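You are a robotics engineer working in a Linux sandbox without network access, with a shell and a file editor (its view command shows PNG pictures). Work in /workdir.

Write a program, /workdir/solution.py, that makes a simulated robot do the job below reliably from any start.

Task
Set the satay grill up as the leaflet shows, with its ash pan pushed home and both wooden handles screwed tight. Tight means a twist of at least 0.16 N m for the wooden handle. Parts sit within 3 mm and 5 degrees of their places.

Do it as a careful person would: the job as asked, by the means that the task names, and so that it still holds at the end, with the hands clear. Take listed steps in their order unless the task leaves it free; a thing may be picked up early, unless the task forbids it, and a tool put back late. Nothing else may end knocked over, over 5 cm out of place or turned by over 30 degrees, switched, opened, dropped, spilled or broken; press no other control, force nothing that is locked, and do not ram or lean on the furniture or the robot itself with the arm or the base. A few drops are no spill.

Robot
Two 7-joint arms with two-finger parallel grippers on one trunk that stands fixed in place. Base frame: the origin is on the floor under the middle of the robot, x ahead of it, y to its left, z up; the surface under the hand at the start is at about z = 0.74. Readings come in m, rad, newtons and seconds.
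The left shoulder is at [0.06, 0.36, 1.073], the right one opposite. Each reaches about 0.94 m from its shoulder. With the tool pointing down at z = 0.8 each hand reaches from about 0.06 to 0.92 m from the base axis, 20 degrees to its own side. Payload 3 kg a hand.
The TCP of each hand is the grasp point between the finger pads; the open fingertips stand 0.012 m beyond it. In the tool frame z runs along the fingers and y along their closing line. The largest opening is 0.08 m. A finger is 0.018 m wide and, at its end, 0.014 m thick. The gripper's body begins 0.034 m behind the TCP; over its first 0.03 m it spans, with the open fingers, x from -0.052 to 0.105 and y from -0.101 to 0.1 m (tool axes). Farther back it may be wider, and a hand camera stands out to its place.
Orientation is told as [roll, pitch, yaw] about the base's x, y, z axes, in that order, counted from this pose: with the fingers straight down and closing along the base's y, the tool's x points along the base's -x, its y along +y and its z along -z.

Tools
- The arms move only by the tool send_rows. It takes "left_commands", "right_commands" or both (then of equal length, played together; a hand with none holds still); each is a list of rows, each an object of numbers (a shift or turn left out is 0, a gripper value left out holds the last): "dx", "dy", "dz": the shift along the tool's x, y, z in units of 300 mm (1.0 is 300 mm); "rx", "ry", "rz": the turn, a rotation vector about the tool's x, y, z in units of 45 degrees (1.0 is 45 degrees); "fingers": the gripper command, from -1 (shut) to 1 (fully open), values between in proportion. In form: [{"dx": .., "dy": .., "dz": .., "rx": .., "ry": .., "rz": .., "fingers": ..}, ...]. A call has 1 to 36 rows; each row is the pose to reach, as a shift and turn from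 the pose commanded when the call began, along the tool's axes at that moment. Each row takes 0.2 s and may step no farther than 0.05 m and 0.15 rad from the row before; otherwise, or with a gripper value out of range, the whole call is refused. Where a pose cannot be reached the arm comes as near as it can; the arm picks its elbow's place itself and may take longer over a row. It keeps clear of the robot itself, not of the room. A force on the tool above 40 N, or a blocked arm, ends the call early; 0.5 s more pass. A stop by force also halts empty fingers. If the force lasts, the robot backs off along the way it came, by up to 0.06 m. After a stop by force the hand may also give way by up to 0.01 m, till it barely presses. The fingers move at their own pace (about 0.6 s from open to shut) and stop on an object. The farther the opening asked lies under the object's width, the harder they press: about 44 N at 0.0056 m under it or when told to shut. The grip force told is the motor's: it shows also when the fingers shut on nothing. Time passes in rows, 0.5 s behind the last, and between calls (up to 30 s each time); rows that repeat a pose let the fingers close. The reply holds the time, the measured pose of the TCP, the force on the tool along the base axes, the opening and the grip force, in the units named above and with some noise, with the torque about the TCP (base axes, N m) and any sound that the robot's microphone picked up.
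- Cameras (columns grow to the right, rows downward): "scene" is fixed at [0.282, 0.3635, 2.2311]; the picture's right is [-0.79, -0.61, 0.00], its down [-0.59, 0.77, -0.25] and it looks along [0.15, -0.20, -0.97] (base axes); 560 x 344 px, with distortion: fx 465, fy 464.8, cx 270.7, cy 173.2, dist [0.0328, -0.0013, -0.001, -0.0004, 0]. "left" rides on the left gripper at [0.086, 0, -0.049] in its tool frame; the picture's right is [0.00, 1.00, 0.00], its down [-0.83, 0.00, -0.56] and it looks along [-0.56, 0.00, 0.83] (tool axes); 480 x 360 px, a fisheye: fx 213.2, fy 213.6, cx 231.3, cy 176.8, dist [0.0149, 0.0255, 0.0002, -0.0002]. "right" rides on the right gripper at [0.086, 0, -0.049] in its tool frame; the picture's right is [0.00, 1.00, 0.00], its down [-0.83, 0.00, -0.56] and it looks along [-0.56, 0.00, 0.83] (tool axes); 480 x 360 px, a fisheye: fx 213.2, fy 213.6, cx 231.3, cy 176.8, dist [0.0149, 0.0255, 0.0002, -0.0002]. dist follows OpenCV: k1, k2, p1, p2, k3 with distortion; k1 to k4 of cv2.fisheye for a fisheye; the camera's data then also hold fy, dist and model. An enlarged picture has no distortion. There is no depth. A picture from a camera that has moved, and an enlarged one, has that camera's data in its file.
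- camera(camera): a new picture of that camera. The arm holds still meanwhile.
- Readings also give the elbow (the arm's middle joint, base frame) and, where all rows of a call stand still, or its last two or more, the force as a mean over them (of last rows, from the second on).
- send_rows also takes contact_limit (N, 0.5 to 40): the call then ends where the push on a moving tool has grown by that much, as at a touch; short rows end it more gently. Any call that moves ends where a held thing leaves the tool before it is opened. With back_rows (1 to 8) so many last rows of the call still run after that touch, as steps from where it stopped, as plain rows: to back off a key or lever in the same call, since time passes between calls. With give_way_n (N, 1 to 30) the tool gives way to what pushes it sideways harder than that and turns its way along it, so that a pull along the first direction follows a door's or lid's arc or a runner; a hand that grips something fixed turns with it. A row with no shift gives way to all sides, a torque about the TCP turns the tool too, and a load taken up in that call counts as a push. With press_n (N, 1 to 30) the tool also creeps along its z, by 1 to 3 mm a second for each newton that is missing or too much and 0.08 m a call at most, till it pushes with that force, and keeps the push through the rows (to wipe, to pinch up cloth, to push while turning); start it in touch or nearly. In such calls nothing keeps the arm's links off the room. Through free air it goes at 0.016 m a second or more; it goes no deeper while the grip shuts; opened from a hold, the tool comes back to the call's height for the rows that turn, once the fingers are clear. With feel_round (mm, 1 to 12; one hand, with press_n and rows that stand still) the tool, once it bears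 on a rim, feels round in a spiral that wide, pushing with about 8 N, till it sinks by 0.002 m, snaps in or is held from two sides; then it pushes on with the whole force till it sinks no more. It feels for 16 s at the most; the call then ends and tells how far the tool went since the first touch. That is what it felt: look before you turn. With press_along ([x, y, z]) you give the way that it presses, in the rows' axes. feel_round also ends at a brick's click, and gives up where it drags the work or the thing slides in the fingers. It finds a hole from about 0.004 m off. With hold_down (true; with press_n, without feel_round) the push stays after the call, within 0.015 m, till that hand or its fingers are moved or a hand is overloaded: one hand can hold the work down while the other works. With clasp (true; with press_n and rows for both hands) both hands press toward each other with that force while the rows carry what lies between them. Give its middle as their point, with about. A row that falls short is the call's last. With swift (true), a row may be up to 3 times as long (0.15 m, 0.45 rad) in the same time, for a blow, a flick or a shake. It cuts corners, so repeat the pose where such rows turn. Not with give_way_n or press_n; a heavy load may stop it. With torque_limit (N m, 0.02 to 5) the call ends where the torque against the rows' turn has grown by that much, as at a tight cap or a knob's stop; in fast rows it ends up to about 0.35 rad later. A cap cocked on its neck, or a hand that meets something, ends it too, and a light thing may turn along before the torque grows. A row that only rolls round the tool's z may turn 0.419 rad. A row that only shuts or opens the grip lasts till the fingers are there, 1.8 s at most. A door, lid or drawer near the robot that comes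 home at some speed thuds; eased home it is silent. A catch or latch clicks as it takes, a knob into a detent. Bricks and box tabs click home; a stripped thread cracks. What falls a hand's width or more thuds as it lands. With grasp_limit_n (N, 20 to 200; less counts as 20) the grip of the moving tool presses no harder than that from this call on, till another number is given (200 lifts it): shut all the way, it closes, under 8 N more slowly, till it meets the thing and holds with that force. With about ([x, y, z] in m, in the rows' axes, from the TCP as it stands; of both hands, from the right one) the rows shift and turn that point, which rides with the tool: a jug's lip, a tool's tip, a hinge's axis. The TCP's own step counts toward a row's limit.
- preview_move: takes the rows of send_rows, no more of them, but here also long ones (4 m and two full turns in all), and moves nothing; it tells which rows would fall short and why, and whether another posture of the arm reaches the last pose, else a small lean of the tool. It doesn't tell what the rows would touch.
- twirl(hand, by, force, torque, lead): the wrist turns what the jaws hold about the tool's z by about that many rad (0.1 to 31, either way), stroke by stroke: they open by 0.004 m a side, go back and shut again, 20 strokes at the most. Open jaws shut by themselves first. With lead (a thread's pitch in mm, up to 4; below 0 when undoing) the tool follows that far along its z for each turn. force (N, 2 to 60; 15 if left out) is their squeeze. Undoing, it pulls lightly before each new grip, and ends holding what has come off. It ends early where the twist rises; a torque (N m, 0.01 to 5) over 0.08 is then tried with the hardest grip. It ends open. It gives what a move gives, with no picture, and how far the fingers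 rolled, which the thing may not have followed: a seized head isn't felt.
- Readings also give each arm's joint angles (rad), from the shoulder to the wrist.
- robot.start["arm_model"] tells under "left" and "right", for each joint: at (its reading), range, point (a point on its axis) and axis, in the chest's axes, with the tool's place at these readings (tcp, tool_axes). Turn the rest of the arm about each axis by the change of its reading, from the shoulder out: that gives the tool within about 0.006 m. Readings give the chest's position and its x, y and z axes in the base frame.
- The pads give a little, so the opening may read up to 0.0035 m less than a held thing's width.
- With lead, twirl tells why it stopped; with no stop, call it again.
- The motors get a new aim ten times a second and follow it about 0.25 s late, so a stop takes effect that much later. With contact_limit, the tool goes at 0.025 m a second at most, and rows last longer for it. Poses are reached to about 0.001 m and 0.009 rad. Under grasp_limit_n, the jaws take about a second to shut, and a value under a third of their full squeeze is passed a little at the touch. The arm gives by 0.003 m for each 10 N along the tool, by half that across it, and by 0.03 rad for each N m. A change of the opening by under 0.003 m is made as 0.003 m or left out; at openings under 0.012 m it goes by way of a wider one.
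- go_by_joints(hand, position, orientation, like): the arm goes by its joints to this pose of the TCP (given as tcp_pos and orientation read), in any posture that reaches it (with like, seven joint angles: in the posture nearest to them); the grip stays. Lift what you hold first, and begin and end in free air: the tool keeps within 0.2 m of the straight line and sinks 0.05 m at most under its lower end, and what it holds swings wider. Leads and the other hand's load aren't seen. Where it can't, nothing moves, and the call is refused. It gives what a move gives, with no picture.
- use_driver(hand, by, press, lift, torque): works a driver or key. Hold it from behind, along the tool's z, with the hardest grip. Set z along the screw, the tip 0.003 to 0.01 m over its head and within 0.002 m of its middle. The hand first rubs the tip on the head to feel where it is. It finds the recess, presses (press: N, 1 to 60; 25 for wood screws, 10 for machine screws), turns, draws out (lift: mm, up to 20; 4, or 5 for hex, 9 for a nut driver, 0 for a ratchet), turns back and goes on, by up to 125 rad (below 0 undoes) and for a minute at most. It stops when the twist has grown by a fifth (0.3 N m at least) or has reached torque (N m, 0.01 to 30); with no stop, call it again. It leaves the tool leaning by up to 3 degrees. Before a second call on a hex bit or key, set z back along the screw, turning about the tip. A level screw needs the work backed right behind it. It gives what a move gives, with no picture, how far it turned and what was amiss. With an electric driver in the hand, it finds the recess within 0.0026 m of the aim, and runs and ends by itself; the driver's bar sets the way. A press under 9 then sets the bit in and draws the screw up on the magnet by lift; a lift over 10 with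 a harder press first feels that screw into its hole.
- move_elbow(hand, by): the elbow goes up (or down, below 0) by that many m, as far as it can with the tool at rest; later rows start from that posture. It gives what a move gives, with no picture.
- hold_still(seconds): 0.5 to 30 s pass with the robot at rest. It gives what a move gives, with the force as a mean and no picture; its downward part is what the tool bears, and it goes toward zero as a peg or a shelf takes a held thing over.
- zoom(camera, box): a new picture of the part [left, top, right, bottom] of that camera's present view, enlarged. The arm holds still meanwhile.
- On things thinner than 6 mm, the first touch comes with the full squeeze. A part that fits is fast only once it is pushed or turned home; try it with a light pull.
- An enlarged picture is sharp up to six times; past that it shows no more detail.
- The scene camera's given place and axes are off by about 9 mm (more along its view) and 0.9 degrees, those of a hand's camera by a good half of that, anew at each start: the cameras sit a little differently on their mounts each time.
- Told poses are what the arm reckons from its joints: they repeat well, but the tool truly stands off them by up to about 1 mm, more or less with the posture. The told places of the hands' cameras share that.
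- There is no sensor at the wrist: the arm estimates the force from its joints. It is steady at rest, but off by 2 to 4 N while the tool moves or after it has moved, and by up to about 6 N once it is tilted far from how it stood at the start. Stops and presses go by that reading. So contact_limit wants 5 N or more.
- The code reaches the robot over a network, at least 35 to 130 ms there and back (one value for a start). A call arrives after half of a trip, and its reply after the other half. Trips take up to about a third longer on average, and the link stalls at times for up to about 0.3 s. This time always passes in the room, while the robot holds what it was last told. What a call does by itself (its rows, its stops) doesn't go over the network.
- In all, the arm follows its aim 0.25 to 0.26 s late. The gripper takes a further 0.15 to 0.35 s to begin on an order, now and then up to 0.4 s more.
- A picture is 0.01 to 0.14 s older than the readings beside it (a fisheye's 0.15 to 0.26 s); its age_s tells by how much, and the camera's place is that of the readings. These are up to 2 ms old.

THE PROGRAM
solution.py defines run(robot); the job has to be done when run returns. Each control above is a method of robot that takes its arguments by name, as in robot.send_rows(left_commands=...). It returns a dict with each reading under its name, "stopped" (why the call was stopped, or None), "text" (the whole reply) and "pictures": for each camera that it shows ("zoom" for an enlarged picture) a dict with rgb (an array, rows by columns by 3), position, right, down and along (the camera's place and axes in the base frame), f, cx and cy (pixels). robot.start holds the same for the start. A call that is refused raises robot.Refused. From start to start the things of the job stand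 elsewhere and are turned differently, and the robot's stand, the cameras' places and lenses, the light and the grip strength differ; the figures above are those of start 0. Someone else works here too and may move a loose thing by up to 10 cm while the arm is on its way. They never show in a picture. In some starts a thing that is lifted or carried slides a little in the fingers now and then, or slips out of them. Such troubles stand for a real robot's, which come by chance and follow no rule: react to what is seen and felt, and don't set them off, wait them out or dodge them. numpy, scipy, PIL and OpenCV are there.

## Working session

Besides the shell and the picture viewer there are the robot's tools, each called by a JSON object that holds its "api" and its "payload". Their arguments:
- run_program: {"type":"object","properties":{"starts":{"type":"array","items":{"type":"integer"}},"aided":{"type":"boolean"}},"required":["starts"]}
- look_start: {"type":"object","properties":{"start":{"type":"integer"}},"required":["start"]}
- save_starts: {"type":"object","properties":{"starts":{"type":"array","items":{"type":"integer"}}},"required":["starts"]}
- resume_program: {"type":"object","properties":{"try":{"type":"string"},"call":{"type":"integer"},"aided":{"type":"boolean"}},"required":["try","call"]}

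Start 0 reads:
t: 0.0
left_tcp_pos: [0.568, 0.2862, 1.1068]
left_orientation: [0.0, 0.0, 0.002]
left_contact_force: [0.0, 0.0, 0.0]
left_ft_torque: [0.0, 0.0, 0.0]
left_opening: 0.08
left_grip_force: 0.0
left_joint angles: [0.086, -0.127, 0.056, 2.124, 0.007, 1.147, 0.14]
left_elbow: [0.1009, 0.3521, 1.3969]
right_tcp_pos: [0.5978, -0.1854, 1.0626]
right_orientation: [0.0, 0.0, 0.0]
right_contact_force: [0.0, 0.0, 0.0]
right_ft_torque: [0.0, 0.0, 0.0]
right_opening: 0.08
right_grip_force: 0.1
right_joint angles: [0.23, 0.061, 0.086, 2.016, -0.005, 1.065, 0.318]
right_elbow: [0.1569, -0.3299, 1.3831]
chest position: [-0.0001, -0.0001, 1.0729]
chest axes: [[1.0, 0.0004, 0.0], [-0.0004, 1.0, 0.0], [0.0, 0.0, 1.0]]
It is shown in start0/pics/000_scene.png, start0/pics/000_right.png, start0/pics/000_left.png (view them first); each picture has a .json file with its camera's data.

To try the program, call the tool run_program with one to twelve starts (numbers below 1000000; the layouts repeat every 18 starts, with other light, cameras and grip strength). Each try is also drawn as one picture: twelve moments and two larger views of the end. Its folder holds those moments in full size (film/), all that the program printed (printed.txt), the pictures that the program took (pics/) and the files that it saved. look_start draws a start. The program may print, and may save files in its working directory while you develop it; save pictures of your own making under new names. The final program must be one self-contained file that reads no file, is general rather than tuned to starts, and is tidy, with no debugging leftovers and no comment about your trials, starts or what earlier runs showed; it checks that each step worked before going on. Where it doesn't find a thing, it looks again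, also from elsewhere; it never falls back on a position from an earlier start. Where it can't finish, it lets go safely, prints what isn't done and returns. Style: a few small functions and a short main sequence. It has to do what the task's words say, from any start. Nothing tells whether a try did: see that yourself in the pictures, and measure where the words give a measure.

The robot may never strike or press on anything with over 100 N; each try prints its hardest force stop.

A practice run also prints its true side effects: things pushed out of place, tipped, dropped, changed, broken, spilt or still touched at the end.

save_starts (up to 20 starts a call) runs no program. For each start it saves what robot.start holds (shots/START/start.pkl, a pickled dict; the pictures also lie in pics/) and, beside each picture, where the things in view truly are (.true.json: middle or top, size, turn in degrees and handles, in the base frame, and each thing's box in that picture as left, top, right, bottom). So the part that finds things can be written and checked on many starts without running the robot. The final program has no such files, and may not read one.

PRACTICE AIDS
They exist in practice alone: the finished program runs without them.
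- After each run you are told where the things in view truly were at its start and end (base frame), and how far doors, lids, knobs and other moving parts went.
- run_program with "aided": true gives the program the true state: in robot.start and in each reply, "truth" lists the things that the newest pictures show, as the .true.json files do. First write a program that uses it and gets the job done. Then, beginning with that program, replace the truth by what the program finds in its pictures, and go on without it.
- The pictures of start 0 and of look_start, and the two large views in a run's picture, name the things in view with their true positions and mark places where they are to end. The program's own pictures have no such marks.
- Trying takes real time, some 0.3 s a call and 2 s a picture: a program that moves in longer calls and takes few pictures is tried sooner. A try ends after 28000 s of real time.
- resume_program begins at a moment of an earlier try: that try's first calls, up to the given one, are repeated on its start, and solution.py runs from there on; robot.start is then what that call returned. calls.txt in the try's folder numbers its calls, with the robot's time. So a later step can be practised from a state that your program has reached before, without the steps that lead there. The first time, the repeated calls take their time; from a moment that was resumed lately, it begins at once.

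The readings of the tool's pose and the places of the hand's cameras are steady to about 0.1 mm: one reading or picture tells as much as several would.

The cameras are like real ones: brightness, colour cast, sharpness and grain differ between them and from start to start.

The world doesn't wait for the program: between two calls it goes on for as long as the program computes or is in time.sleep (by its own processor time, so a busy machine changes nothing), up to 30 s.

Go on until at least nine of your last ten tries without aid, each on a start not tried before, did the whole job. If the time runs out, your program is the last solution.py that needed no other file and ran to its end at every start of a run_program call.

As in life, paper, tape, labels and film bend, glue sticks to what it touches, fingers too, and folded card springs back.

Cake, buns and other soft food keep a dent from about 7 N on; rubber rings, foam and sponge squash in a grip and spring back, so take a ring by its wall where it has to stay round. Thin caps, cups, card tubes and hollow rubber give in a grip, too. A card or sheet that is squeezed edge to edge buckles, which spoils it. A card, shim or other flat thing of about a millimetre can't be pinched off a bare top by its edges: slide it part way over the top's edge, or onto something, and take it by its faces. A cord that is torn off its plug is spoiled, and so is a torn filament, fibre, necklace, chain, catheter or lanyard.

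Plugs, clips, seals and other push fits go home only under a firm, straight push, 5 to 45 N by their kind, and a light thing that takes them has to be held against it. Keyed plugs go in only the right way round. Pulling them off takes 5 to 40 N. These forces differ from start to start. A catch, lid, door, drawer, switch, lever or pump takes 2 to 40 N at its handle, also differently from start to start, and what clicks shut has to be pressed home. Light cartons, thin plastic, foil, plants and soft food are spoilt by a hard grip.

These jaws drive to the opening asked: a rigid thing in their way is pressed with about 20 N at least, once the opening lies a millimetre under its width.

```bash
cd /workdir; ls -laR . | head -50; cat start0/pics/*.json
```

```text
.:
total 16
drwxr-xr-x  4 agent agent 4096 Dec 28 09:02 .
drwxr-xr-x 22 root  root  4096 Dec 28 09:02 ..
drwxr-xr-x  2 agent agent 4096 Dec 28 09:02 pics
drwxr-xr-x  3 agent agent 4096 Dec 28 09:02 start0

./pics:
total 8
drwxr-xr-x 2 agent agent 4096 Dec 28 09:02 .
drwxr-xr-x 4 agent agent 4096 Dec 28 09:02 ..

./start0:
total 12
drwxr-xr-x 3 agent agent 4096 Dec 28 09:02 .
drwxr-xr-x 4 agent agent 4096 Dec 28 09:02 ..
drwxr-xr-x 2 agent agent 4096 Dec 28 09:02 pics

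./start0/pics:
total 860
drwxr-xr-x 2 agent agent   4096 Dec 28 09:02 .
drwxr-xr-x 3 agent agent   4096 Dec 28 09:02 ..
-rw-r--r-- 1 agent agent    269 Jan  1  1970 000_left.json
-rw-r--r-- 1 agent agent 266130 Jan  1  1970 000_left.png
-rw-r--r-- 1 agent agent    272 Jan  1  1970 000_right.json
-rw-r--r-- 1 agent agent 270499 Jan  1  1970 000_right.png
-rw-r--r-- 1 agent agent    273 Jan  1  1970 000_scene.json
-rw-r--r-- 1 agent agent 318066 Jan  1  1970 000_scene.png
{"position": [0.482, 0.2864, 1.156], "right": [-0.0004, 1.0, 0.0009], "down": [0.8271, -0.0002, 0.5621], "along": [0.5621, 0.001, -0.8271], "f": 213.2, "cx": 231.3, "cy": 176.8, "fy": 213.6, "dist": [0.0149, 0.0255, 0.0002, -0.0002], "model": "fisheye", "age_s": 0.181}{"position": [0.5114, -0.1857, 1.1115], "right": [0.0009, 1.0, 0.0009], "down": [0.8269, -0.0012, 0.5623], "along": [0.5623, 0.0002, -0.8269], "f": 213.2, "cx": 231.3, "cy": 176.8, "fy": 213.6, "dist": [0.0149, 0.0255, 0.0002, -0.0002], "model": "fisheye", "age_s": 0.255}{"position": [0.282, 0.3635, 2.2311], "right": [-0.7947, -0.607, 0.0], "down": [-0.5881, 0.7701, -0.2471], "along": [0.15, -0.1964, -0.969], "f": 465.0, "cx": 270.7, "cy": 173.2, "fy": 464.8, "dist": [0.0328, -0.0013, -0.001, -0.0004, 0], "model": "radial", "age_s": 0.079}
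```

View /workdir/start0/pics/000_scene.png

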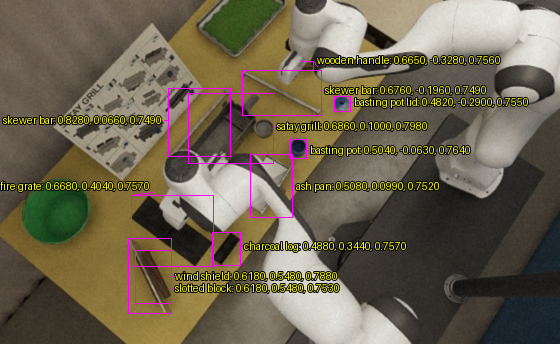

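View /workdir/start0/pics/000_right.png

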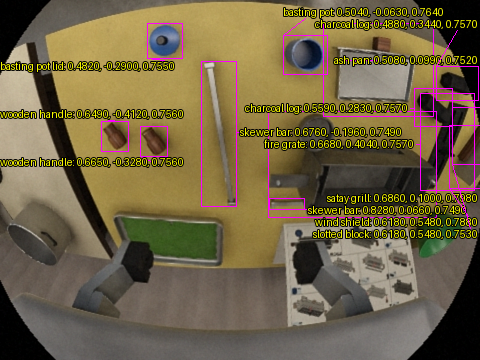

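View /workdir/start0/pics/000_left.png

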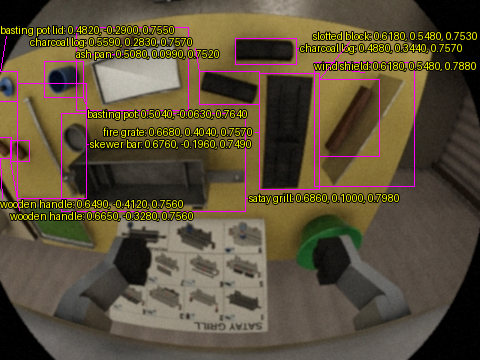

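{"api": "save_starts", "payload": {"starts": [0,1,2,3,4,5,6,7,8,9,10,11,12,13,14,15,16,17]}}

```text
shots/0: start.pkl, pics/000_scene.true.json, pics/000_right.true.json, pics/000_left.true.json
shots/1: start.pkl, pics/000_scene.true.json, pics/000_right.true.json, pics/000_left.true.json
shots/2: start.pkl, pics/000_scene.true.json, pics/000_right.true.json, pics/000_left.true.json
shots/3: start.pkl, pics/000_scene.true.json, pics/000_right.true.json, pics/000_left.true.json
shots/4: start.pkl, pics/000_scene.true.json, pics/000_right.true.json, pics/000_left.true.json
shots/5: start.pkl, pics/000_scene.true.json, pics/000_right.true.json, pics/000_left.true.json
shots/6: start.pkl, pics/000_scene.true.json, pics/000_right.true.json, pics/000_left.true.json
shots/7: start.pkl, pics/000_scene.true.json, pics/000_right.true.json, pics/000_left.true.json
shots/8: start.pkl, pics/000_scene.true.json, pics/000_right.true.json, pics/000_left.true.json
shots/9: start.pkl, pics/000_scene.true.json, pics/000_right.true.json, pics/000_left.true.json
shots/10: start.pkl, pics/000_scene.true.json, pics/000_right.true.json, pics/000_left.true.json
shots/11: start.pkl, pics/000_scene.true.json, pics/000_right.true.json, pics/000_left.true.json
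shots/12: start.pkl, pics/000_scene.true.json, pics/000_right.true.json, pics/000_left.true.json
shots/13: start.pkl, pics/000_scene.true.json, pics/000_right.true.json, pics/000_left.true.json
shots/14: start.pkl, pics/000_scene.true.json, pics/000_right.true.json, pics/000_left.true.json
shots/15: start.pkl, pics/000_scene.true.json, pics/000_right.true.json, pics/000_left.true.json
shots/16: start.pkl, pics/000_scene.true.json, pics/000_right.true.json, pics/000_left.true.json
shots/17: start.pkl, pics/000_scene.true.json, pics/000_right.true.json, pics/000_left.true.json
```

```bash
cd /workdir; cat > solution.py <<'EOF'
import numpy as np
from PIL import Image
def run(robot):
    s = robot.start
    print({k:(v if k not in('pictures',) else list(v)) for k,v in s.items()})
    r = robot.zoom(camera='scene', box=[40,20,220,190])
    print(r['text'])
    print({k:{a:(b.shape if hasattr(b,'shape') and b.ndim>1 else b) for a,b in v.items()} for k,v in r['pictures'].items()})
    r = robot.zoom(camera='left', box=[100,210,280,345])
    print(r['text'])
    print([m for m in dir(robot)])
EOF
nproc; free -g; python3 -V; pip list 2>/dev/null
```

```text
2
               total        used        free      shared  buff/cache   available
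Mem:               3           0           3           0           0           3
Swap:              0           0           0
Python 3.13.15
```

{"api": "run_program", "payload": {"starts": [0], "aided": true}}

```text
start 0: the program ran to its end; ended at 0 s after 2 calls; force stops 0; side effects: none; picture: runs/002_start0/film.png
truly, at the start (base frame, m): satay grill middle [0.686, 0.1, 0.798], turned -90.0 degrees; ash pan middle [0.508, 0.099, 0.752], turned -84.0 degrees; fire grate middle [0.668, 0.404, 0.757], turned 1.0 degrees; charcoal log middle [0.488, 0.344, 0.757], turned -89.0 degrees; skewer bar middle [0.828, 0.066, 0.749], turned 89.0 degrees; charcoal log middle [0.559, 0.283, 0.757], turned -106.0 degrees; skewer bar middle [0.676, -0.196, 0.749], turned -173.0 degrees; wind shield middle [0.618, 0.548, 0.788], turned -23.0 degrees; basting pot middle [0.504, -0.063, 0.764], turned -172.0 degrees; basting pot lid middle [0.482, -0.29, 0.755], turned 123.0 degrees; wooden handle middle [0.649, -0.412, 0.756], turned -153.0 degrees; wooden handle middle [0.665, -0.328, 0.756], turned -154.0 degrees; slotted block middle [0.618, 0.548, 0.753], turned -113.0 degrees
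truly, at the end (base frame, m): satay grill middle [0.686, 0.1, 0.798], turned -90.0 degrees; ash pan middle [0.508, 0.099, 0.752], turned -84.0 degrees; fire grate middle [0.668, 0.404, 0.757], turned 1.0 degrees; charcoal log middle [0.488, 0.344, 0.757], turned -89.0 degrees; skewer bar middle [0.828, 0.066, 0.749], turned 89.0 degrees; charcoal log middle [0.559, 0.283, 0.757], turned -106.0 degrees; skewer bar middle [0.676, -0.196, 0.749], turned -173.0 degrees; wind shield middle [0.618, 0.548, 0.788], turned -23.0 degrees; basting pot middle [0.504, -0.063, 0.764], turned -172.0 degrees; basting pot lid middle [0.482, -0.29, 0.755], turned 123.0 degrees; wooden handle middle [0.649, -0.412, 0.756], turned -153.0 degrees; wooden handle middle [0.665, -0.328, 0.756], turned -154.0 degrees; slotted block middle [0.618, 0.548, 0.753], turned -113.0 degrees
.026], 'yaw': -113.0, 'tilt': 0, 'foot_top_z': [0.74, 0.766]}], 'pictures': ['scene', 'right', 'left'], 'arm_model': {'left': {'at': [0.08622, -0.12811, 0.05585, 2.12337, 0.00768, 1.14616, 0.13945], 'range': [[-2.86234, 2.86234], [-1.72788, 1.72788], [-2.86234, 2.86234], [0.10472, 3.03687], [-2.86234, 2.86234], [-0.57596, 3.12414], [-3.64774, 2.07694]], 'point': [[0.06, 0.36, 0.0], [0.06, 0.36, 0.0], [0.0198, 0.3635, 0.3134], [0.1008, 0.3519, 0.3239], [0.4809, 0.2983, 0.2409], [0.4809, 0.2983, 0.2409], [0.5681, 0.2862, 0.1339]], 'axis': [[0.0, 0.0, -1.0], [0.0861, 0.9963, 0.0], [0.1273, -0.011, -0.9918], [0.1411, 0.99, 0.0071], [-0.9025, 0.1256, 0.412], [0.1379, 0.9904, 0.0001], [-0.0001, -0.0001, 1.0]], 'slides': [False, False, False, False, False, False, False], 'tcp': [0.5681, 0.2862, 0.0339], 'tool_axes': [[-1.0, -0.0011, -0.0001], [-0.0011, 1.0, 0.0001], [0.0001, 0.0001, -1.0]]}, 'right': {'at': [0.22951, 0.06056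, 0.0857, 2.0162, -0.00576, 1.06448, 0.318], 'range': [[-2.86234, 2.86234], [-1.72788, 1.72788], [-2.86234, 2.86234], [0.10472, 3.03687], [-2.86234, 2.86234], [-0.57596, 3.12414], [-3.64774, 2.07694]], 'point': [[0.06, -0.36, 0.0], [0.06, -0.36, 0.0], [0.0786, -0.3556, 0.3154], [0.1569, -0.3301, 0.3104], [0.5141, -0.2131, 0.1966], [0.5141, -0.2131, 0.1966], [0.5978, -0.1855, 0.0896]], 'axis': [[0.0, 0.0, 1.0], [-0.2276, 0.9738, 0.0], [0.0589, 0.0138, 0.9982], [-0.3099, 0.9508, 0.0052], [0.831, 0.2735, -0.4844], [-0.3125, 0.9499, 0.0001], [0.0005, 0.0003, -1.0]], 'slides': [False, False, False, False, False, False, False], 'tcp': [0.5978, -0.1855, -0.0104], 'tool_axes': [[-1.0, 0.0001, -0.0005], [0.0001, 1.0, 0.0003], [0.0005, 0.0003, -1.0]]}}}
2.03 times; it has an f, cx and cy of its own
{'zoom': {'position': array([0.282 , 0.3635, 2.2311]), 'right': array([-0.7947, -0.607 ,  0.    ]), 'down': array([-0.5881,  0.7701, -0.2471]), 'along': array([ 0.15  , -0.1964, -0.969 ]), 'f': 943.6, 'cx': 563.2, 'cy': 309.4, 'age_s': 0.092, 'rgb': (344, 560, 3)}}
1.91 times; it has an f, cx and cy of its own
['Refused', '__class__', '__delattr__', '__dict__', '__dir__', '__doc__', '__eq__', '__firstlineno__', '__format__', '__ge__', '__getattr__', '__getattribute__', '__getstate__', '__gt__', '__hash__', '__init__', '__init_subclass__', '__le__', '__lt__', '__module__', '__ne__', '__new__', '__reduce__', '__reduce_ex__', '__repr__', '__setattr__', '__sizeof__', '__static_attributes__', '__str__', '__subclasshook__', '__weakref__', '_answer', '_n', 'start']
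```

```bash
cd /workdir; ls -R runs | head -50; cat runs/002_start0/printed.txt | head -c 7000; echo; cat shots/0/pics/000_scene.true.json; cat runs/002_start0/calls.txt; python3 -c "
import cv2,scipy,numpy,PIL;print(cv2.__version__,scipy.__version__,numpy.__version__,PIL.__version__)"; python3 -c "import matplotlib"; python3 -c "import mujoco"; which gcc g++
```

```text
runs:
002_start0

runs/002_start0:
calls.txt
film
film.png
pics
printed.txt
solution.py

runs/002_start0/film:
00_0s.png
01_0s.png
02_0s.png
03_0s.png
04_0s.png
05_0s.png
06_0s.png
07_0s.png
08_0s.png
09_0s.png
10_0s.png
11_0s.png

runs/002_start0/pics:
000_left.json
000_left.png
000_right.json
000_right.png
000_scene.json
000_scene.png
001_zoom.json
001_zoom.png
002_zoom.json
002_zoom.png
{'stopped': None, 'text': 't: 0.0\nleft_tcp_pos: [0.568, 0.2862, 1.1068]\nleft_orientation: [0.0, 0.0, 0.002]\nleft_contact_force: [0.0, 0.0, 0.0]\nleft_ft_torque: [0.0, 0.0, 0.0]\nleft_opening: 0.08\nleft_grip_force: 0.0\nleft_joint angles: [0.086, -0.127, 0.056, 2.124, 0.007, 1.147, 0.14]\nleft_elbow: [0.1009, 0.3521, 1.3969]\nright_tcp_pos: [0.5978, -0.1854, 1.0626]\nright_orientation: [0.0, 0.0, 0.0]\nright_contact_force: [0.0, 0.0, 0.0]\nright_ft_torque: [0.0, 0.0, 0.0]\nright_opening: 0.08\nright_grip_force: 0.1\nright_joint angles: [0.23, 0.061, 0.086, 2.016, -0.005, 1.065, 0.318]\nright_elbow: [0.1569, -0.3299, 1.3831]\nchest position: [-0.0001, -0.0001, 1.0729]\nchest axes: [[1.0, 0.0004, 0.0], [-0.0004, 1.0, 0.0], [0.0, 0.0, 1.0]]', 't': 0.0, 'left_tcp_pos': [0.568, 0.2862, 1.1068], 'left_orientation': [0.0, 0.0, 0.002], 'left_contact_force': [0.0, 0.0, 0.0], 'left_ft_torque': [0.0, 0.0, 0.0], 'left_opening': 0.08, 'left_grip_force': 0.0, 'left_joint angles': [0.086, -0.127, 0.056, 2.124, 0.007, 1.147, 0.14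], 'left_elbow': [0.1009, 0.3521, 1.3969], 'right_tcp_pos': [0.5978, -0.1854, 1.0626], 'right_orientation': [0.0, 0.0, 0.0], 'right_contact_force': [0.0, 0.0, 0.0], 'right_ft_torque': [0.0, 0.0, 0.0], 'right_opening': 0.08, 'right_grip_force': 0.1, 'right_joint angles': [0.23, 0.061, 0.086, 2.016, -0.005, 1.065, 0.318], 'right_elbow': [0.1569, -0.3299, 1.3831], 'chest position': [-0.0001, -0.0001, 1.0729], 'chest axes': [[1.0, 0.0004, 0.0], [-0.0004, 1.0, 0.0], [0.0, 0.0, 1.0]], 'truth': [{'name': 'satay grill', 'centre': [0.686, 0.1, 0.798], 'size': [0.424, 0.18, 0.117], 'yaw': -90.0, 'tilt': 0, 'foot_top_z': [0.74, 0.857]}, {'name': 'ash pan', 'centre': [0.508, 0.099, 0.752], 'size': [0.196, 0.123, 0.024], 'yaw': -84.0, 'tilt': 0, 'foot_top_z': [0.74, 0.764]}, {'name': 'fire grate', 'centre': [0.668, 0.404, 0.757], 'size': [0.268, 0.093, 0.034], 'yaw': 1.0, 'tilt': 0, 'foot_top_z': [0.74, 0.774]}, {'name': 'charcoal log', 'centre': [0.488, 0.344, 0.757], 'size': [0.1, 0.039, 0.034], 'yaw': -89.0, 'tilt': 0, 'foot_top_z': [0.74, 0.774]}, {'name': 'skewer bar', 'centre': [0.828, 0.066, 0.749], 'size': [0.306, 0.018, 0.018], 'yaw': 89.0, 'tilt': 0, 'foot_top_z': [0.74, 0.758]}, {'name': 'charcoal log', 'centre': [0.559, 0.283, 0.757], 'size': [0.1, 0.039, 0.034], 'yaw': -106.0, 'tilt': 0, 'foot_top_z': [0.74, 0.774]}, {'name': 'skewer bar', 'centre': [0.676, -0.196, 0.749], 'size': [0.306, 0.018, 0.018], 'yaw': -173.0, 'tilt': 0, 'foot_top_z': [0.74, 0.758]}, {'name': 'wind shield', 'centre': [0.618, 0.548, 0.788], 'size': [0.25, 0.004, 0.08], 'yaw': -23.0, 'tilt': 0, 'foot_top_z': [0.748, 0.828]}, {'name': 'basting pot', 'centre': [0.504, -0.063, 0.764], 'size': [0.052, 0.052, 0.048], 'yaw': -172.0, 'tilt': 0, 'foot_top_z': [0.74, 0.788]}, {'name': 'basting pot lid', 'centre':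 [0.482, -0.29, 0.755], 'size': [0.053, 0.053, 0.03], 'yaw': 123.0, 'tilt': 0, 'foot_top_z': [0.74, 0.77]}, {'name': 'wooden handle', 'centre': [0.649, -0.412, 0.756], 'size': [0.032, 0.032, 0.053], 'yaw': -153.0, 'tilt': 90, 'foot_top_z': [0.74, 0.772]}, {'name': 'wooden handle', 'centre': [0.665, -0.328, 0.756], 'size': [0.032, 0.032, 0.053], 'yaw': -154.0, 'tilt': 90, 'foot_top_z': [0.74, 0.772]}, {'name': 'slotted block', 'centre': [0.618, 0.548, 0.753], 'size': [0.044, 0.16, 0.026], 'yaw': -113.0, 'tilt': 0, 'foot_top_z': [0.74, 0.766]}], 'pictures': ['scene', 'right', 'left'], 'arm_model': {'left': {'at': [0.08622, -0.12811, 0.05585, 2.12337, 0.00768, 1.14616, 0.13945], 'range': [[-2.86234, 2.86234], [-1.72788, 1.72788], [-2.86234, 2.86234], [0.10472, 3.03687], [-2.86234, 2.86234], [-0.57596, 3.12414], [-3.64774, 2.07694]], 'point': [[0.06, 0.36, 0.0], [0.06, 0.36, 0.0], [0.0198, 0.3635, 0.3134], [0.1008, 0.3519, 0.3239], [0.4809, 0.2983, 0.2409], [0.4809, 0.2983, 0.2409], [0.5681, 0.2862, 0.1339]], 'axis': [[0.0, 0.0, -1.0], [0.0861, 0.9963, 0.0], [0.1273, -0.011, -0.9918], [0.1411, 0.99, 0.0071], [-0.9025, 0.1256, 0.412], [0.1379, 0.9904, 0.0001], [-0.0001, -0.0001, 1.0]], 'slides': [False, False, False, False, False, False, False], 'tcp': [0.5681, 0.2862, 0.0339], 'tool_axes': [[-1.0, -0.0011, -0.0001], [-0.0011, 1.0, 0.0001], [0.0001, 0.0001, -1.0]]}, 'right': {'at': [0.22951, 0.06056, 0.0857, 2.0162, -0.00576, 1.06448, 0.318], 'range': [[-2.86234, 2.86234], [-1.72788, 1.72788], [-2.86234, 2.86234], [0.10472, 3.03687], [-2.86234, 2.86234], [-0.57596, 3.12414], [-3.64774, 2.07694]], 'point': [[0.06, -0.36, 0.0], [0.06, -0.36, 0.0], [0.0786, -0.3556, 0.3154], [0.1569, -0.3301, 0.3104], [0.5141, -0.2131, 0.1966], [0.5141, -0.2131, 0.1966], [0.5978, -0.1855, 0.0896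]], 'axis': [[0.0, 0.0, 1.0], [-0.2276, 0.9738, 0.0], [0.0589, 0.0138, 0.9982], [-0.3099, 0.9508, 0.0052], [0.831, 0.2735, -0.4844], [-0.3125, 0.9499, 0.0001], [0.0005, 0.0003, -1.0]], 'slides': [False, False, False, False, False, False, False], 'tcp': [0.5978, -0.1855, -0.0104], 'tool_axes': [[-1.0, 0.0001, -0.0005], [0.0001, 1.0, 0.0003], [0.0005, 0.0003, -1.0]]}}}
2.03 times; it has an f, cx and cy of its own
{'zoom': {'position': array([0.282 , 0.3635, 2.2311]), 'right': array([-0.7947, -0.607 ,  0.    ]), 'down': array([-0.5881,  0.7701, -0.2471]), 'along': array([ 0.15  , -0.1964, -0.969 ]), 'f': 943.6, 'cx': 563.2, 'cy': 309.4, 'age_s': 0.092, 'rgb': (344, 560, 3)}}
1.91 times; it has an f, cx and cy of its own
['Refused', '__class__', '__delattr__', '__dict__', '__dir__', '__doc__', '__eq__', '__firstlineno__', '__format__', '__ge__', '__getattr__', '__getattribute__', '__getstate__', '__gt__', '__hash__', '__init__', '__init_subclass__', '__le__', '__lt__', '__module__', '__ne__', '__new__', '__reduce__', '__reduce_ex__', '__repr__', '__setattr__', '__sizeof__', '__static_attributes__', '__str__', '__subclasshook__', '__weakref__', '_answer', '_n', 'start']

{"time_s": 0.0, "things": [{"name": "satay grill", "centre": [0.686, 0.1, 0.798], "size": [0.424, 0.18, 0.117], "yaw": -90.0, "tilt": 0, "foot_top_z": [0.74, 0.857], "box": [188, 93, 273, 163]}, {"name": "ash pan", "centre": [0.508, 0.099, 0.752], "size": [0.196, 0.123, 0.024], "yaw": -84.0, "tilt": 0, "foot_top_z": [0.74, 0.764], "box": [250, 154, 292, 217]}, {"name": "fire grate", "centre": [0.668, 0.404, 0.757], "size": [0.268, 0.093, 0.034], "yaw": 1.0, "tilt": 0, "foot_top_z": [0.74, 0.774], "box": [131, 195, 213, 266]}, {"name": "charcoal log", "centre": [0.488, 0.344, 0.757], "size": [0.1, 0.039, 0.034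], "yaw": -89.0, "tilt": 0, "foot_top_z": [0.74, 0.774], "box": [212, 232, 240, 265]}, {"name": "skewer bar", "centre": [0.828, 0.066, 0.749], "size": [0.306, 0.018, 0.018], "yaw": 89.0, "tilt": 0, "foot_top_z": [0.74, 0.758], "box": [168, 88, 230, 156]}, {"name": "charcoal log", "centre": [0.559, 0.283, 0.757], "size": [0.1, 0.039, 0.034], "yaw": -106.0, "tilt": 0, "foot_top_z": [0.74, 0.774]}, {"name": "skewer bar", "centre": [0.676, -0.196, 0.749], "size": [0.306, 0.018, 0.018], "yaw": -173.0, "tilt": 0, "foot_top_z": [0.74, 0.758], "box": [242, 70, 321, 115]}, {"name": "wind shield", "centre": [0.618, 0.548, 0.788], "size": [0.25, 0.004, 0.08], "yaw": -23.0, "tilt": 0, "foot_top_z": [0.748, 0.828], "box": [128, 238, 171, 313]}, {"name": "basting pot", "centre": [0.504, -0.063, 0.764], "size": [0.052, 0.052, 0.048], "yaw": -172.0, "tilt": 0, "foot_top_z": [0.74, 0.788], "box": [290, 139, 306, 158]}, {"name": "basting pot lid", "centre": [0.482, -0.29, 0.755], "size": [0.053, 0.053, 0.03], "yaw": 123.0, "tilt": 0, "foot_top_z": [0.74, 0.77], "box": [334, 96, 350, 111]}, {"name": "wooden handle", "centre": [0.649, -0.412, 0.756], "size": [0.032, 0.032, 0.053], "yaw": -153.0, "tilt": 90, "foot_top_z": [0.74, 0.772]}, {"name": "wooden handle", "centre": [0.665, -0.328, 0.756], "size": [0.032, 0.032, 0.053], "yaw": -154.0, "tilt": 90, "foot_top_z": [0.74, 0.772], "box": [301, 61, 313, 70]}, {"name": "slotted block", "centre": [0.618, 0.548, 0.753], "size": [0.044, 0.16, 0.026], "yaw": -113.0, "tilt": 0, "foot_top_z": [0.74, 0.766], "box": [135, 250, 171, 303]}]}1 0.1 s zoom
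2 0.2 s zoom
4.12.0 1.16.1 2.3.5 12.3.0Traceback (most recent call last):
  File "<string>", line 1, in <module>
    import matplotlib
ModuleNotFoundError: No module named 'matplotlib'
which: no gcc in (/usr/local/sbin:/usr/local/bin:/usr/sbin:/usr/bin:/sbin:/bin)
which: no g++ in (/usr/local/sbin:/usr/local/bin:/usr/sbin:/usr/bin:/sbin:/bin)
```

View /workdir/runs/002_start0/film.png

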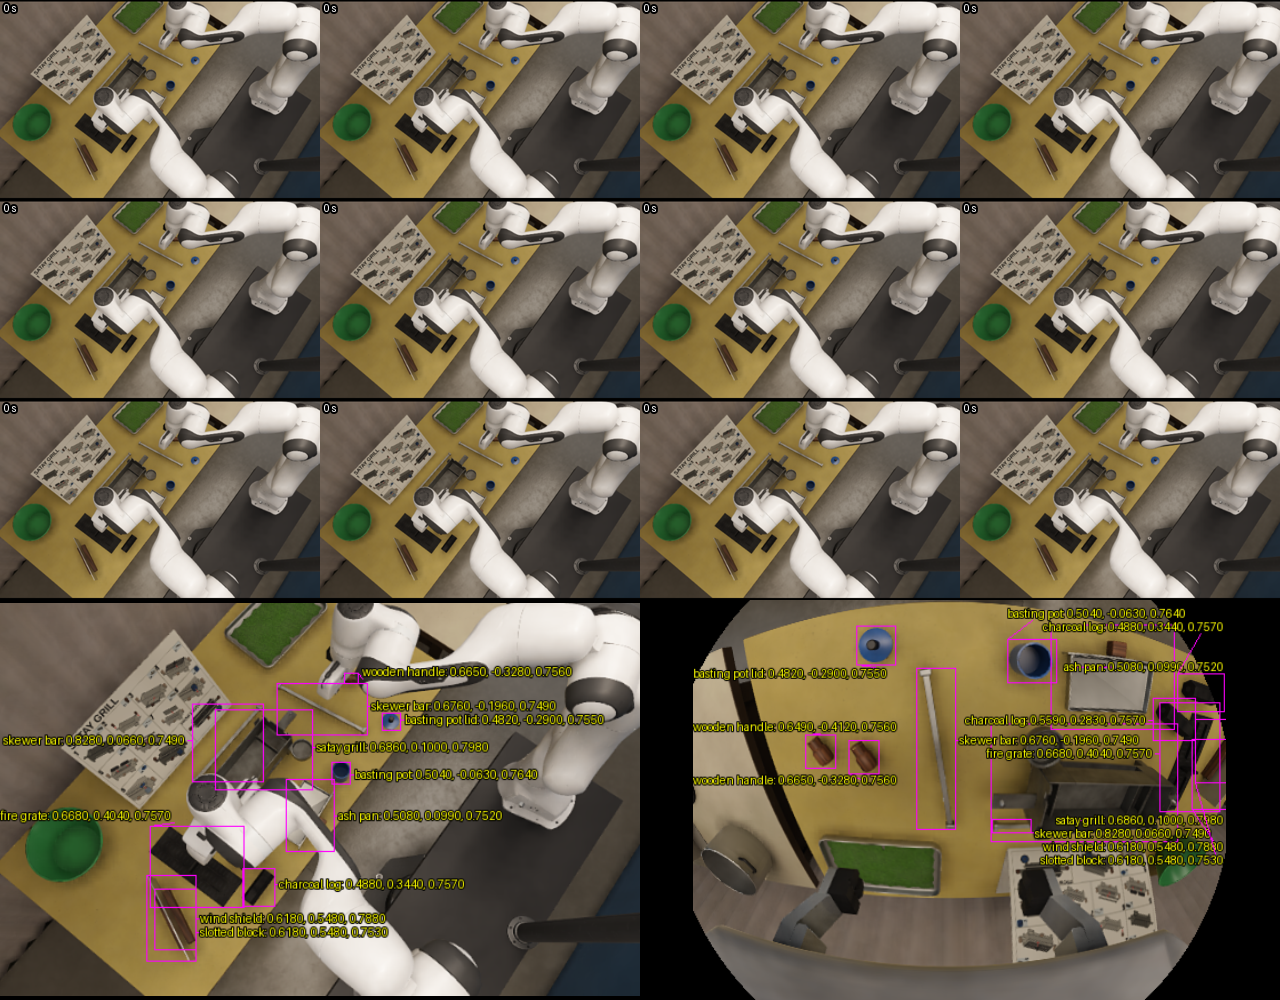

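View /workdir/runs/002_start0/pics/001_zoom.png

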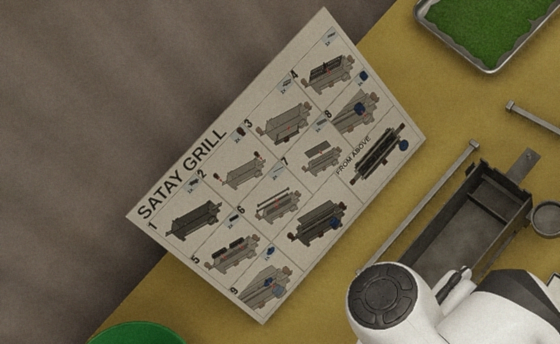

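View /workdir/runs/002_start0/pics/002_zoom.png

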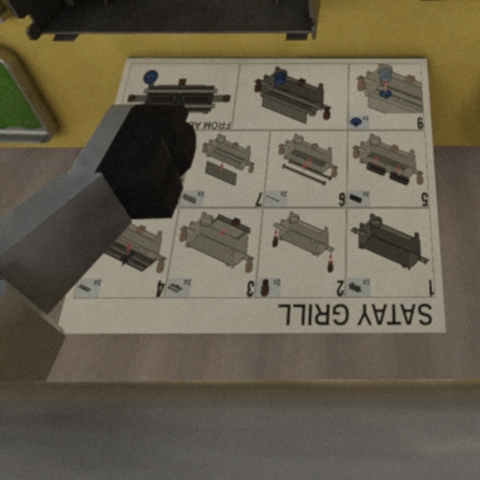

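```bash
cd /workdir; python3 - <<'EOF'
import pickle, numpy as np, json
from PIL import Image
ims=[]
for s in range(18):
    d=pickle.load(open(f'shots/{s}/start.pkl','rb'))
    ims.append(d['pictures']['scene']['rgb'])
    print(s, d['left_tcp_pos'], d['right_tcp_pos'], d['chest position'], np.round(d['pictures']['scene']['position'],2), d['pictures']['scene']['rgb'].shape)
for k in range(2):
    W=np.vstack([np.hstack(ims[k*9+i*3:k*9+i*3+3]) for i in range(3)])
    Image.fromarray(W).save(f'pics/scenes{k}.png')
for s in range(18):
    T={}
    for c in ['scene','left','right']:
        for t in json.load(open(f'shots/{s}/pics/000_{c}.true.json'))['things']:
            T[(t['name'],tuple(t['centre']))]=t
    print('---',s)
    for k in sorted(T): t=T[k]; print('  ',t['name'],t['centre'],t['size'],t['yaw'],t['tilt'])
    if s>=3: break
EOF
```

```text
0 [0.568, 0.2862, 1.1068] [0.5978, -0.1854, 1.0626] [-0.0001, -0.0001, 1.0729] [0.28 0.36 2.23] (344, 560, 3)
1 [0.5197, 0.106, 1.0869] [0.6058, -0.311, 1.0604] [-0.0, -0.0, 1.073] [0.23 0.05 1.94] (344, 560, 3)
2 [0.5114, 0.2984, 1.1023] [0.6501, -0.1656, 1.0506] [0.0, -0.0001, 1.073] [0.48 0.16 1.9 ] (344, 560, 3)
3 [0.6622, 0.17, 1.0304] [0.4456, -0.2723, 1.0244] [0.0001, -0.0002, 1.0731] [-0.21 -1.04  2.28] (344, 560, 3)
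4 [0.4869, 0.1747, 1.1283] [0.6002, -0.1707, 1.0292] [-0.0, 0.0001, 1.0729] [0.25 0.4  2.21] (344, 560, 3)
5 [0.629, 0.1763, 1.073] [0.5022, -0.2373, 1.0468] [-0.0001, -0.0, 1.073] [0.4  0.26 1.86] (344, 560, 3)
6 [0.5834, 0.1625, 1.0788] [0.5744, -0.3306, 1.0971] [0.0, 0.0001, 1.073] [0.23 0.02 1.91] (344, 560, 3)
7 [0.4724, 0.2499, 1.1251] [0.5614, -0.199, 1.0418] [0.0001, 0.0, 1.073] [0.33 0.34 1.92] (344, 560, 3)
8 [0.6165, 0.249, 1.0566] [0.6055, -0.1877, 1.1289] [0.0, -0.0001, 1.073] [0.34 0.47 1.93] (344, 560, 3)
9 [0.6156, 0.1111, 1.0428] [0.5577, -0.3202, 1.0404] [-0.0002, 0.0, 1.0731] [ 0.29 -0.01  1.92] (344, 560, 3)
10 [0.5187, 0.1146, 1.1231] [0.6377, -0.2711, 1.0307] [0.0001, 0.0001, 1.0729] [0.51 0.32 1.85] (344, 560, 3)
11 [0.6292, 0.2904, 1.0747] [0.5854, -0.1964, 1.1164] [-0.0001, 0.0, 1.073] [ 0.34 -0.67  1.44] (344, 560, 3)
12 [0.5767, 0.2891, 1.1037] [0.6555, -0.1536, 1.0676] [-0.0001, -0.0001, 1.073] [0.36 0.28 1.87] (344, 560, 3)
13 [0.5124, 0.1562, 1.0883] [0.5662, -0.189, 1.0593] [0.0003, -0.0001, 1.0731] [0.34 0.34 1.91] (344, 560, 3)
14 [0.4789, 0.0768, 1.0566] [0.5375, -0.284, 1.0661] [0.0, -0.0001, 1.073] [0.13 0.37 2.19] (344, 560, 3)
15 [0.6097, 0.193, 1.0543] [0.5501, -0.3439, 1.0636] [0.0001, 0.0002, 1.0727] [0.32 0.35 1.94] (344, 560, 3)
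16 [0.5238, 0.1437, 1.0598] [0.4785, -0.2661, 1.1174] [-0.0, 0.0001, 1.0731] [0.35 0.38 1.83] (344, 560, 3)
17 [0.4911, 0.2801, 1.1197] [0.5007, -0.1933, 1.0403] [0.0, 0.0002, 1.0729] [0.17 0.   1.92] (344, 560, 3)
--- 0
   ash pan [0.508, 0.099, 0.752] [0.196, 0.123, 0.024] -84.0 0
   basting pot [0.504, -0.063, 0.764] [0.052, 0.052, 0.048] -172.0 0
   basting pot lid [0.482, -0.29, 0.755] [0.053, 0.053, 0.03] 123.0 0
   charcoal log [0.488, 0.344, 0.757] [0.1, 0.039, 0.034] -89.0 0
   charcoal log [0.559, 0.283, 0.757] [0.1, 0.039, 0.034] -106.0 0
   fire grate [0.668, 0.404, 0.757] [0.268, 0.093, 0.034] 1.0 0
   satay grill [0.686, 0.1, 0.798] [0.424, 0.18, 0.117] -90.0 0
   skewer bar [0.676, -0.196, 0.749] [0.306, 0.018, 0.018] -173.0 0
   skewer bar [0.828, 0.066, 0.749] [0.306, 0.018, 0.018] 89.0 0
   slotted block [0.618, 0.548, 0.753] [0.044, 0.16, 0.026] -113.0 0
   wind shield [0.618, 0.548, 0.788] [0.25, 0.004, 0.08] -23.0 0
   wooden handle [0.649, -0.412, 0.756] [0.032, 0.032, 0.053] -153.0 90
   wooden handle [0.665, -0.328, 0.756] [0.032, 0.032, 0.053] -154.0 90
--- 1
   ash pan [0.49, 0.062, 0.752] [0.196, 0.123, 0.024] -91.0 0
   basting pot [0.598, -0.409, 0.764] [0.052, 0.052, 0.048] -162.0 0
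   basting pot lid [0.48, -0.393, 0.755] [0.053, 0.053, 0.03] 54.0 0
   charcoal log [0.44, 0.264, 0.757] [0.1, 0.039, 0.034] -54.0 0
   charcoal log [0.525, 0.232, 0.757] [0.1, 0.039, 0.034] -95.0 0
   fire grate [0.687, 0.353, 0.757] [0.268, 0.093, 0.034] 2.0 0
   satay grill [0.673, 0.057, 0.798] [0.424, 0.18, 0.117] -91.0 0
   skewer bar [0.603, -0.211, 0.749] [0.306, 0.018, 0.018] 174.0 0
   skewer bar [0.634, -0.295, 0.749] [0.306, 0.018, 0.018] 10.0 0
   wind shield [0.563, 0.495, 0.788] [0.25, 0.004, 0.08] -35.0 0
   wooden handle [0.52, -0.132, 0.756] [0.032, 0.032, 0.053] -51.0 90
   wooden handle [0.757, -0.426, 0.756] [0.032, 0.032, 0.053] -169.0 90
--- 2
   ash pan [0.547, 0.136, 0.752] [0.196, 0.123, 0.024] 97.0 0
   basting pot [0.557, -0.014, 0.764] [0.052, 0.052, 0.048] 179.0 0
   basting pot lid [0.646, -0.231, 0.755] [0.053, 0.053, 0.03] -1.0 0
   charcoal log [0.542, 0.318, 0.757] [0.1, 0.039, 0.034] -108.0 0
   charcoal log [0.618, 0.339, 0.757] [0.1, 0.039, 0.034] -91.0 0
   fire grate [0.668, 0.46, 0.757] [0.268, 0.093, 0.034] 0.0 0
   satay grill [0.793, 0.162, 0.798] [0.424, 0.18, 0.117] -97.0 0
   skewer bar [0.734, -0.178, 0.749] [0.306, 0.018, 0.018] -1.0 0
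   skewer bar [0.743, -0.106, 0.749] [0.306, 0.018, 0.018] -4.0 0
   wind shield [0.702, 0.575, 0.788] [0.25, 0.004, 0.08] 12.0 0
   wooden handle [0.519, -0.216, 0.756] [0.032, 0.032, 0.053] 30.0 90
   wooden handle [0.7, -0.34, 0.756] [0.032, 0.032, 0.053] -104.0 90
--- 3
   ash pan [0.463, 0.04, 0.752] [0.196, 0.123, 0.024] -95.0 0
   basting pot [0.452, -0.138, 0.764] [0.052, 0.052, 0.048] -132.0 0
   basting pot lid [0.501, -0.459, 0.755] [0.053, 0.053, 0.03] 103.0 0
   charcoal log [0.412, 0.304, 0.757] [0.1, 0.039, 0.034] -98.0 0
   charcoal log [0.529, 0.226, 0.757] [0.1, 0.039, 0.034] -98.0 0
   fire grate [0.591, 0.361, 0.757] [0.268, 0.093, 0.034] -4.0 0
   grill leaflet [0.931, 0.14, 0.873] [0.42, 0.193, 0.265] -96.0 0
   satay grill [0.702, 0.014, 0.798] [0.424, 0.18, 0.117] -89.0 0
   skewer bar [0.57, -0.234, 0.749] [0.306, 0.018, 0.018] 1.0 0
   skewer bar [0.662, -0.44, 0.749] [0.306, 0.018, 0.018] 57.0 0
   slotted block [0.685, 0.502, 0.753] [0.044, 0.16, 0.026] -123.0 0
   wind shield [0.685, 0.502, 0.788] [0.25, 0.004, 0.08] -33.0 0
   wooden handle [0.442, -0.376, 0.756] [0.032, 0.032, 0.053] -3.0 90
   wooden handle [0.77, -0.265, 0.756] [0.032, 0.032, 0.053] 110.0 90
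```

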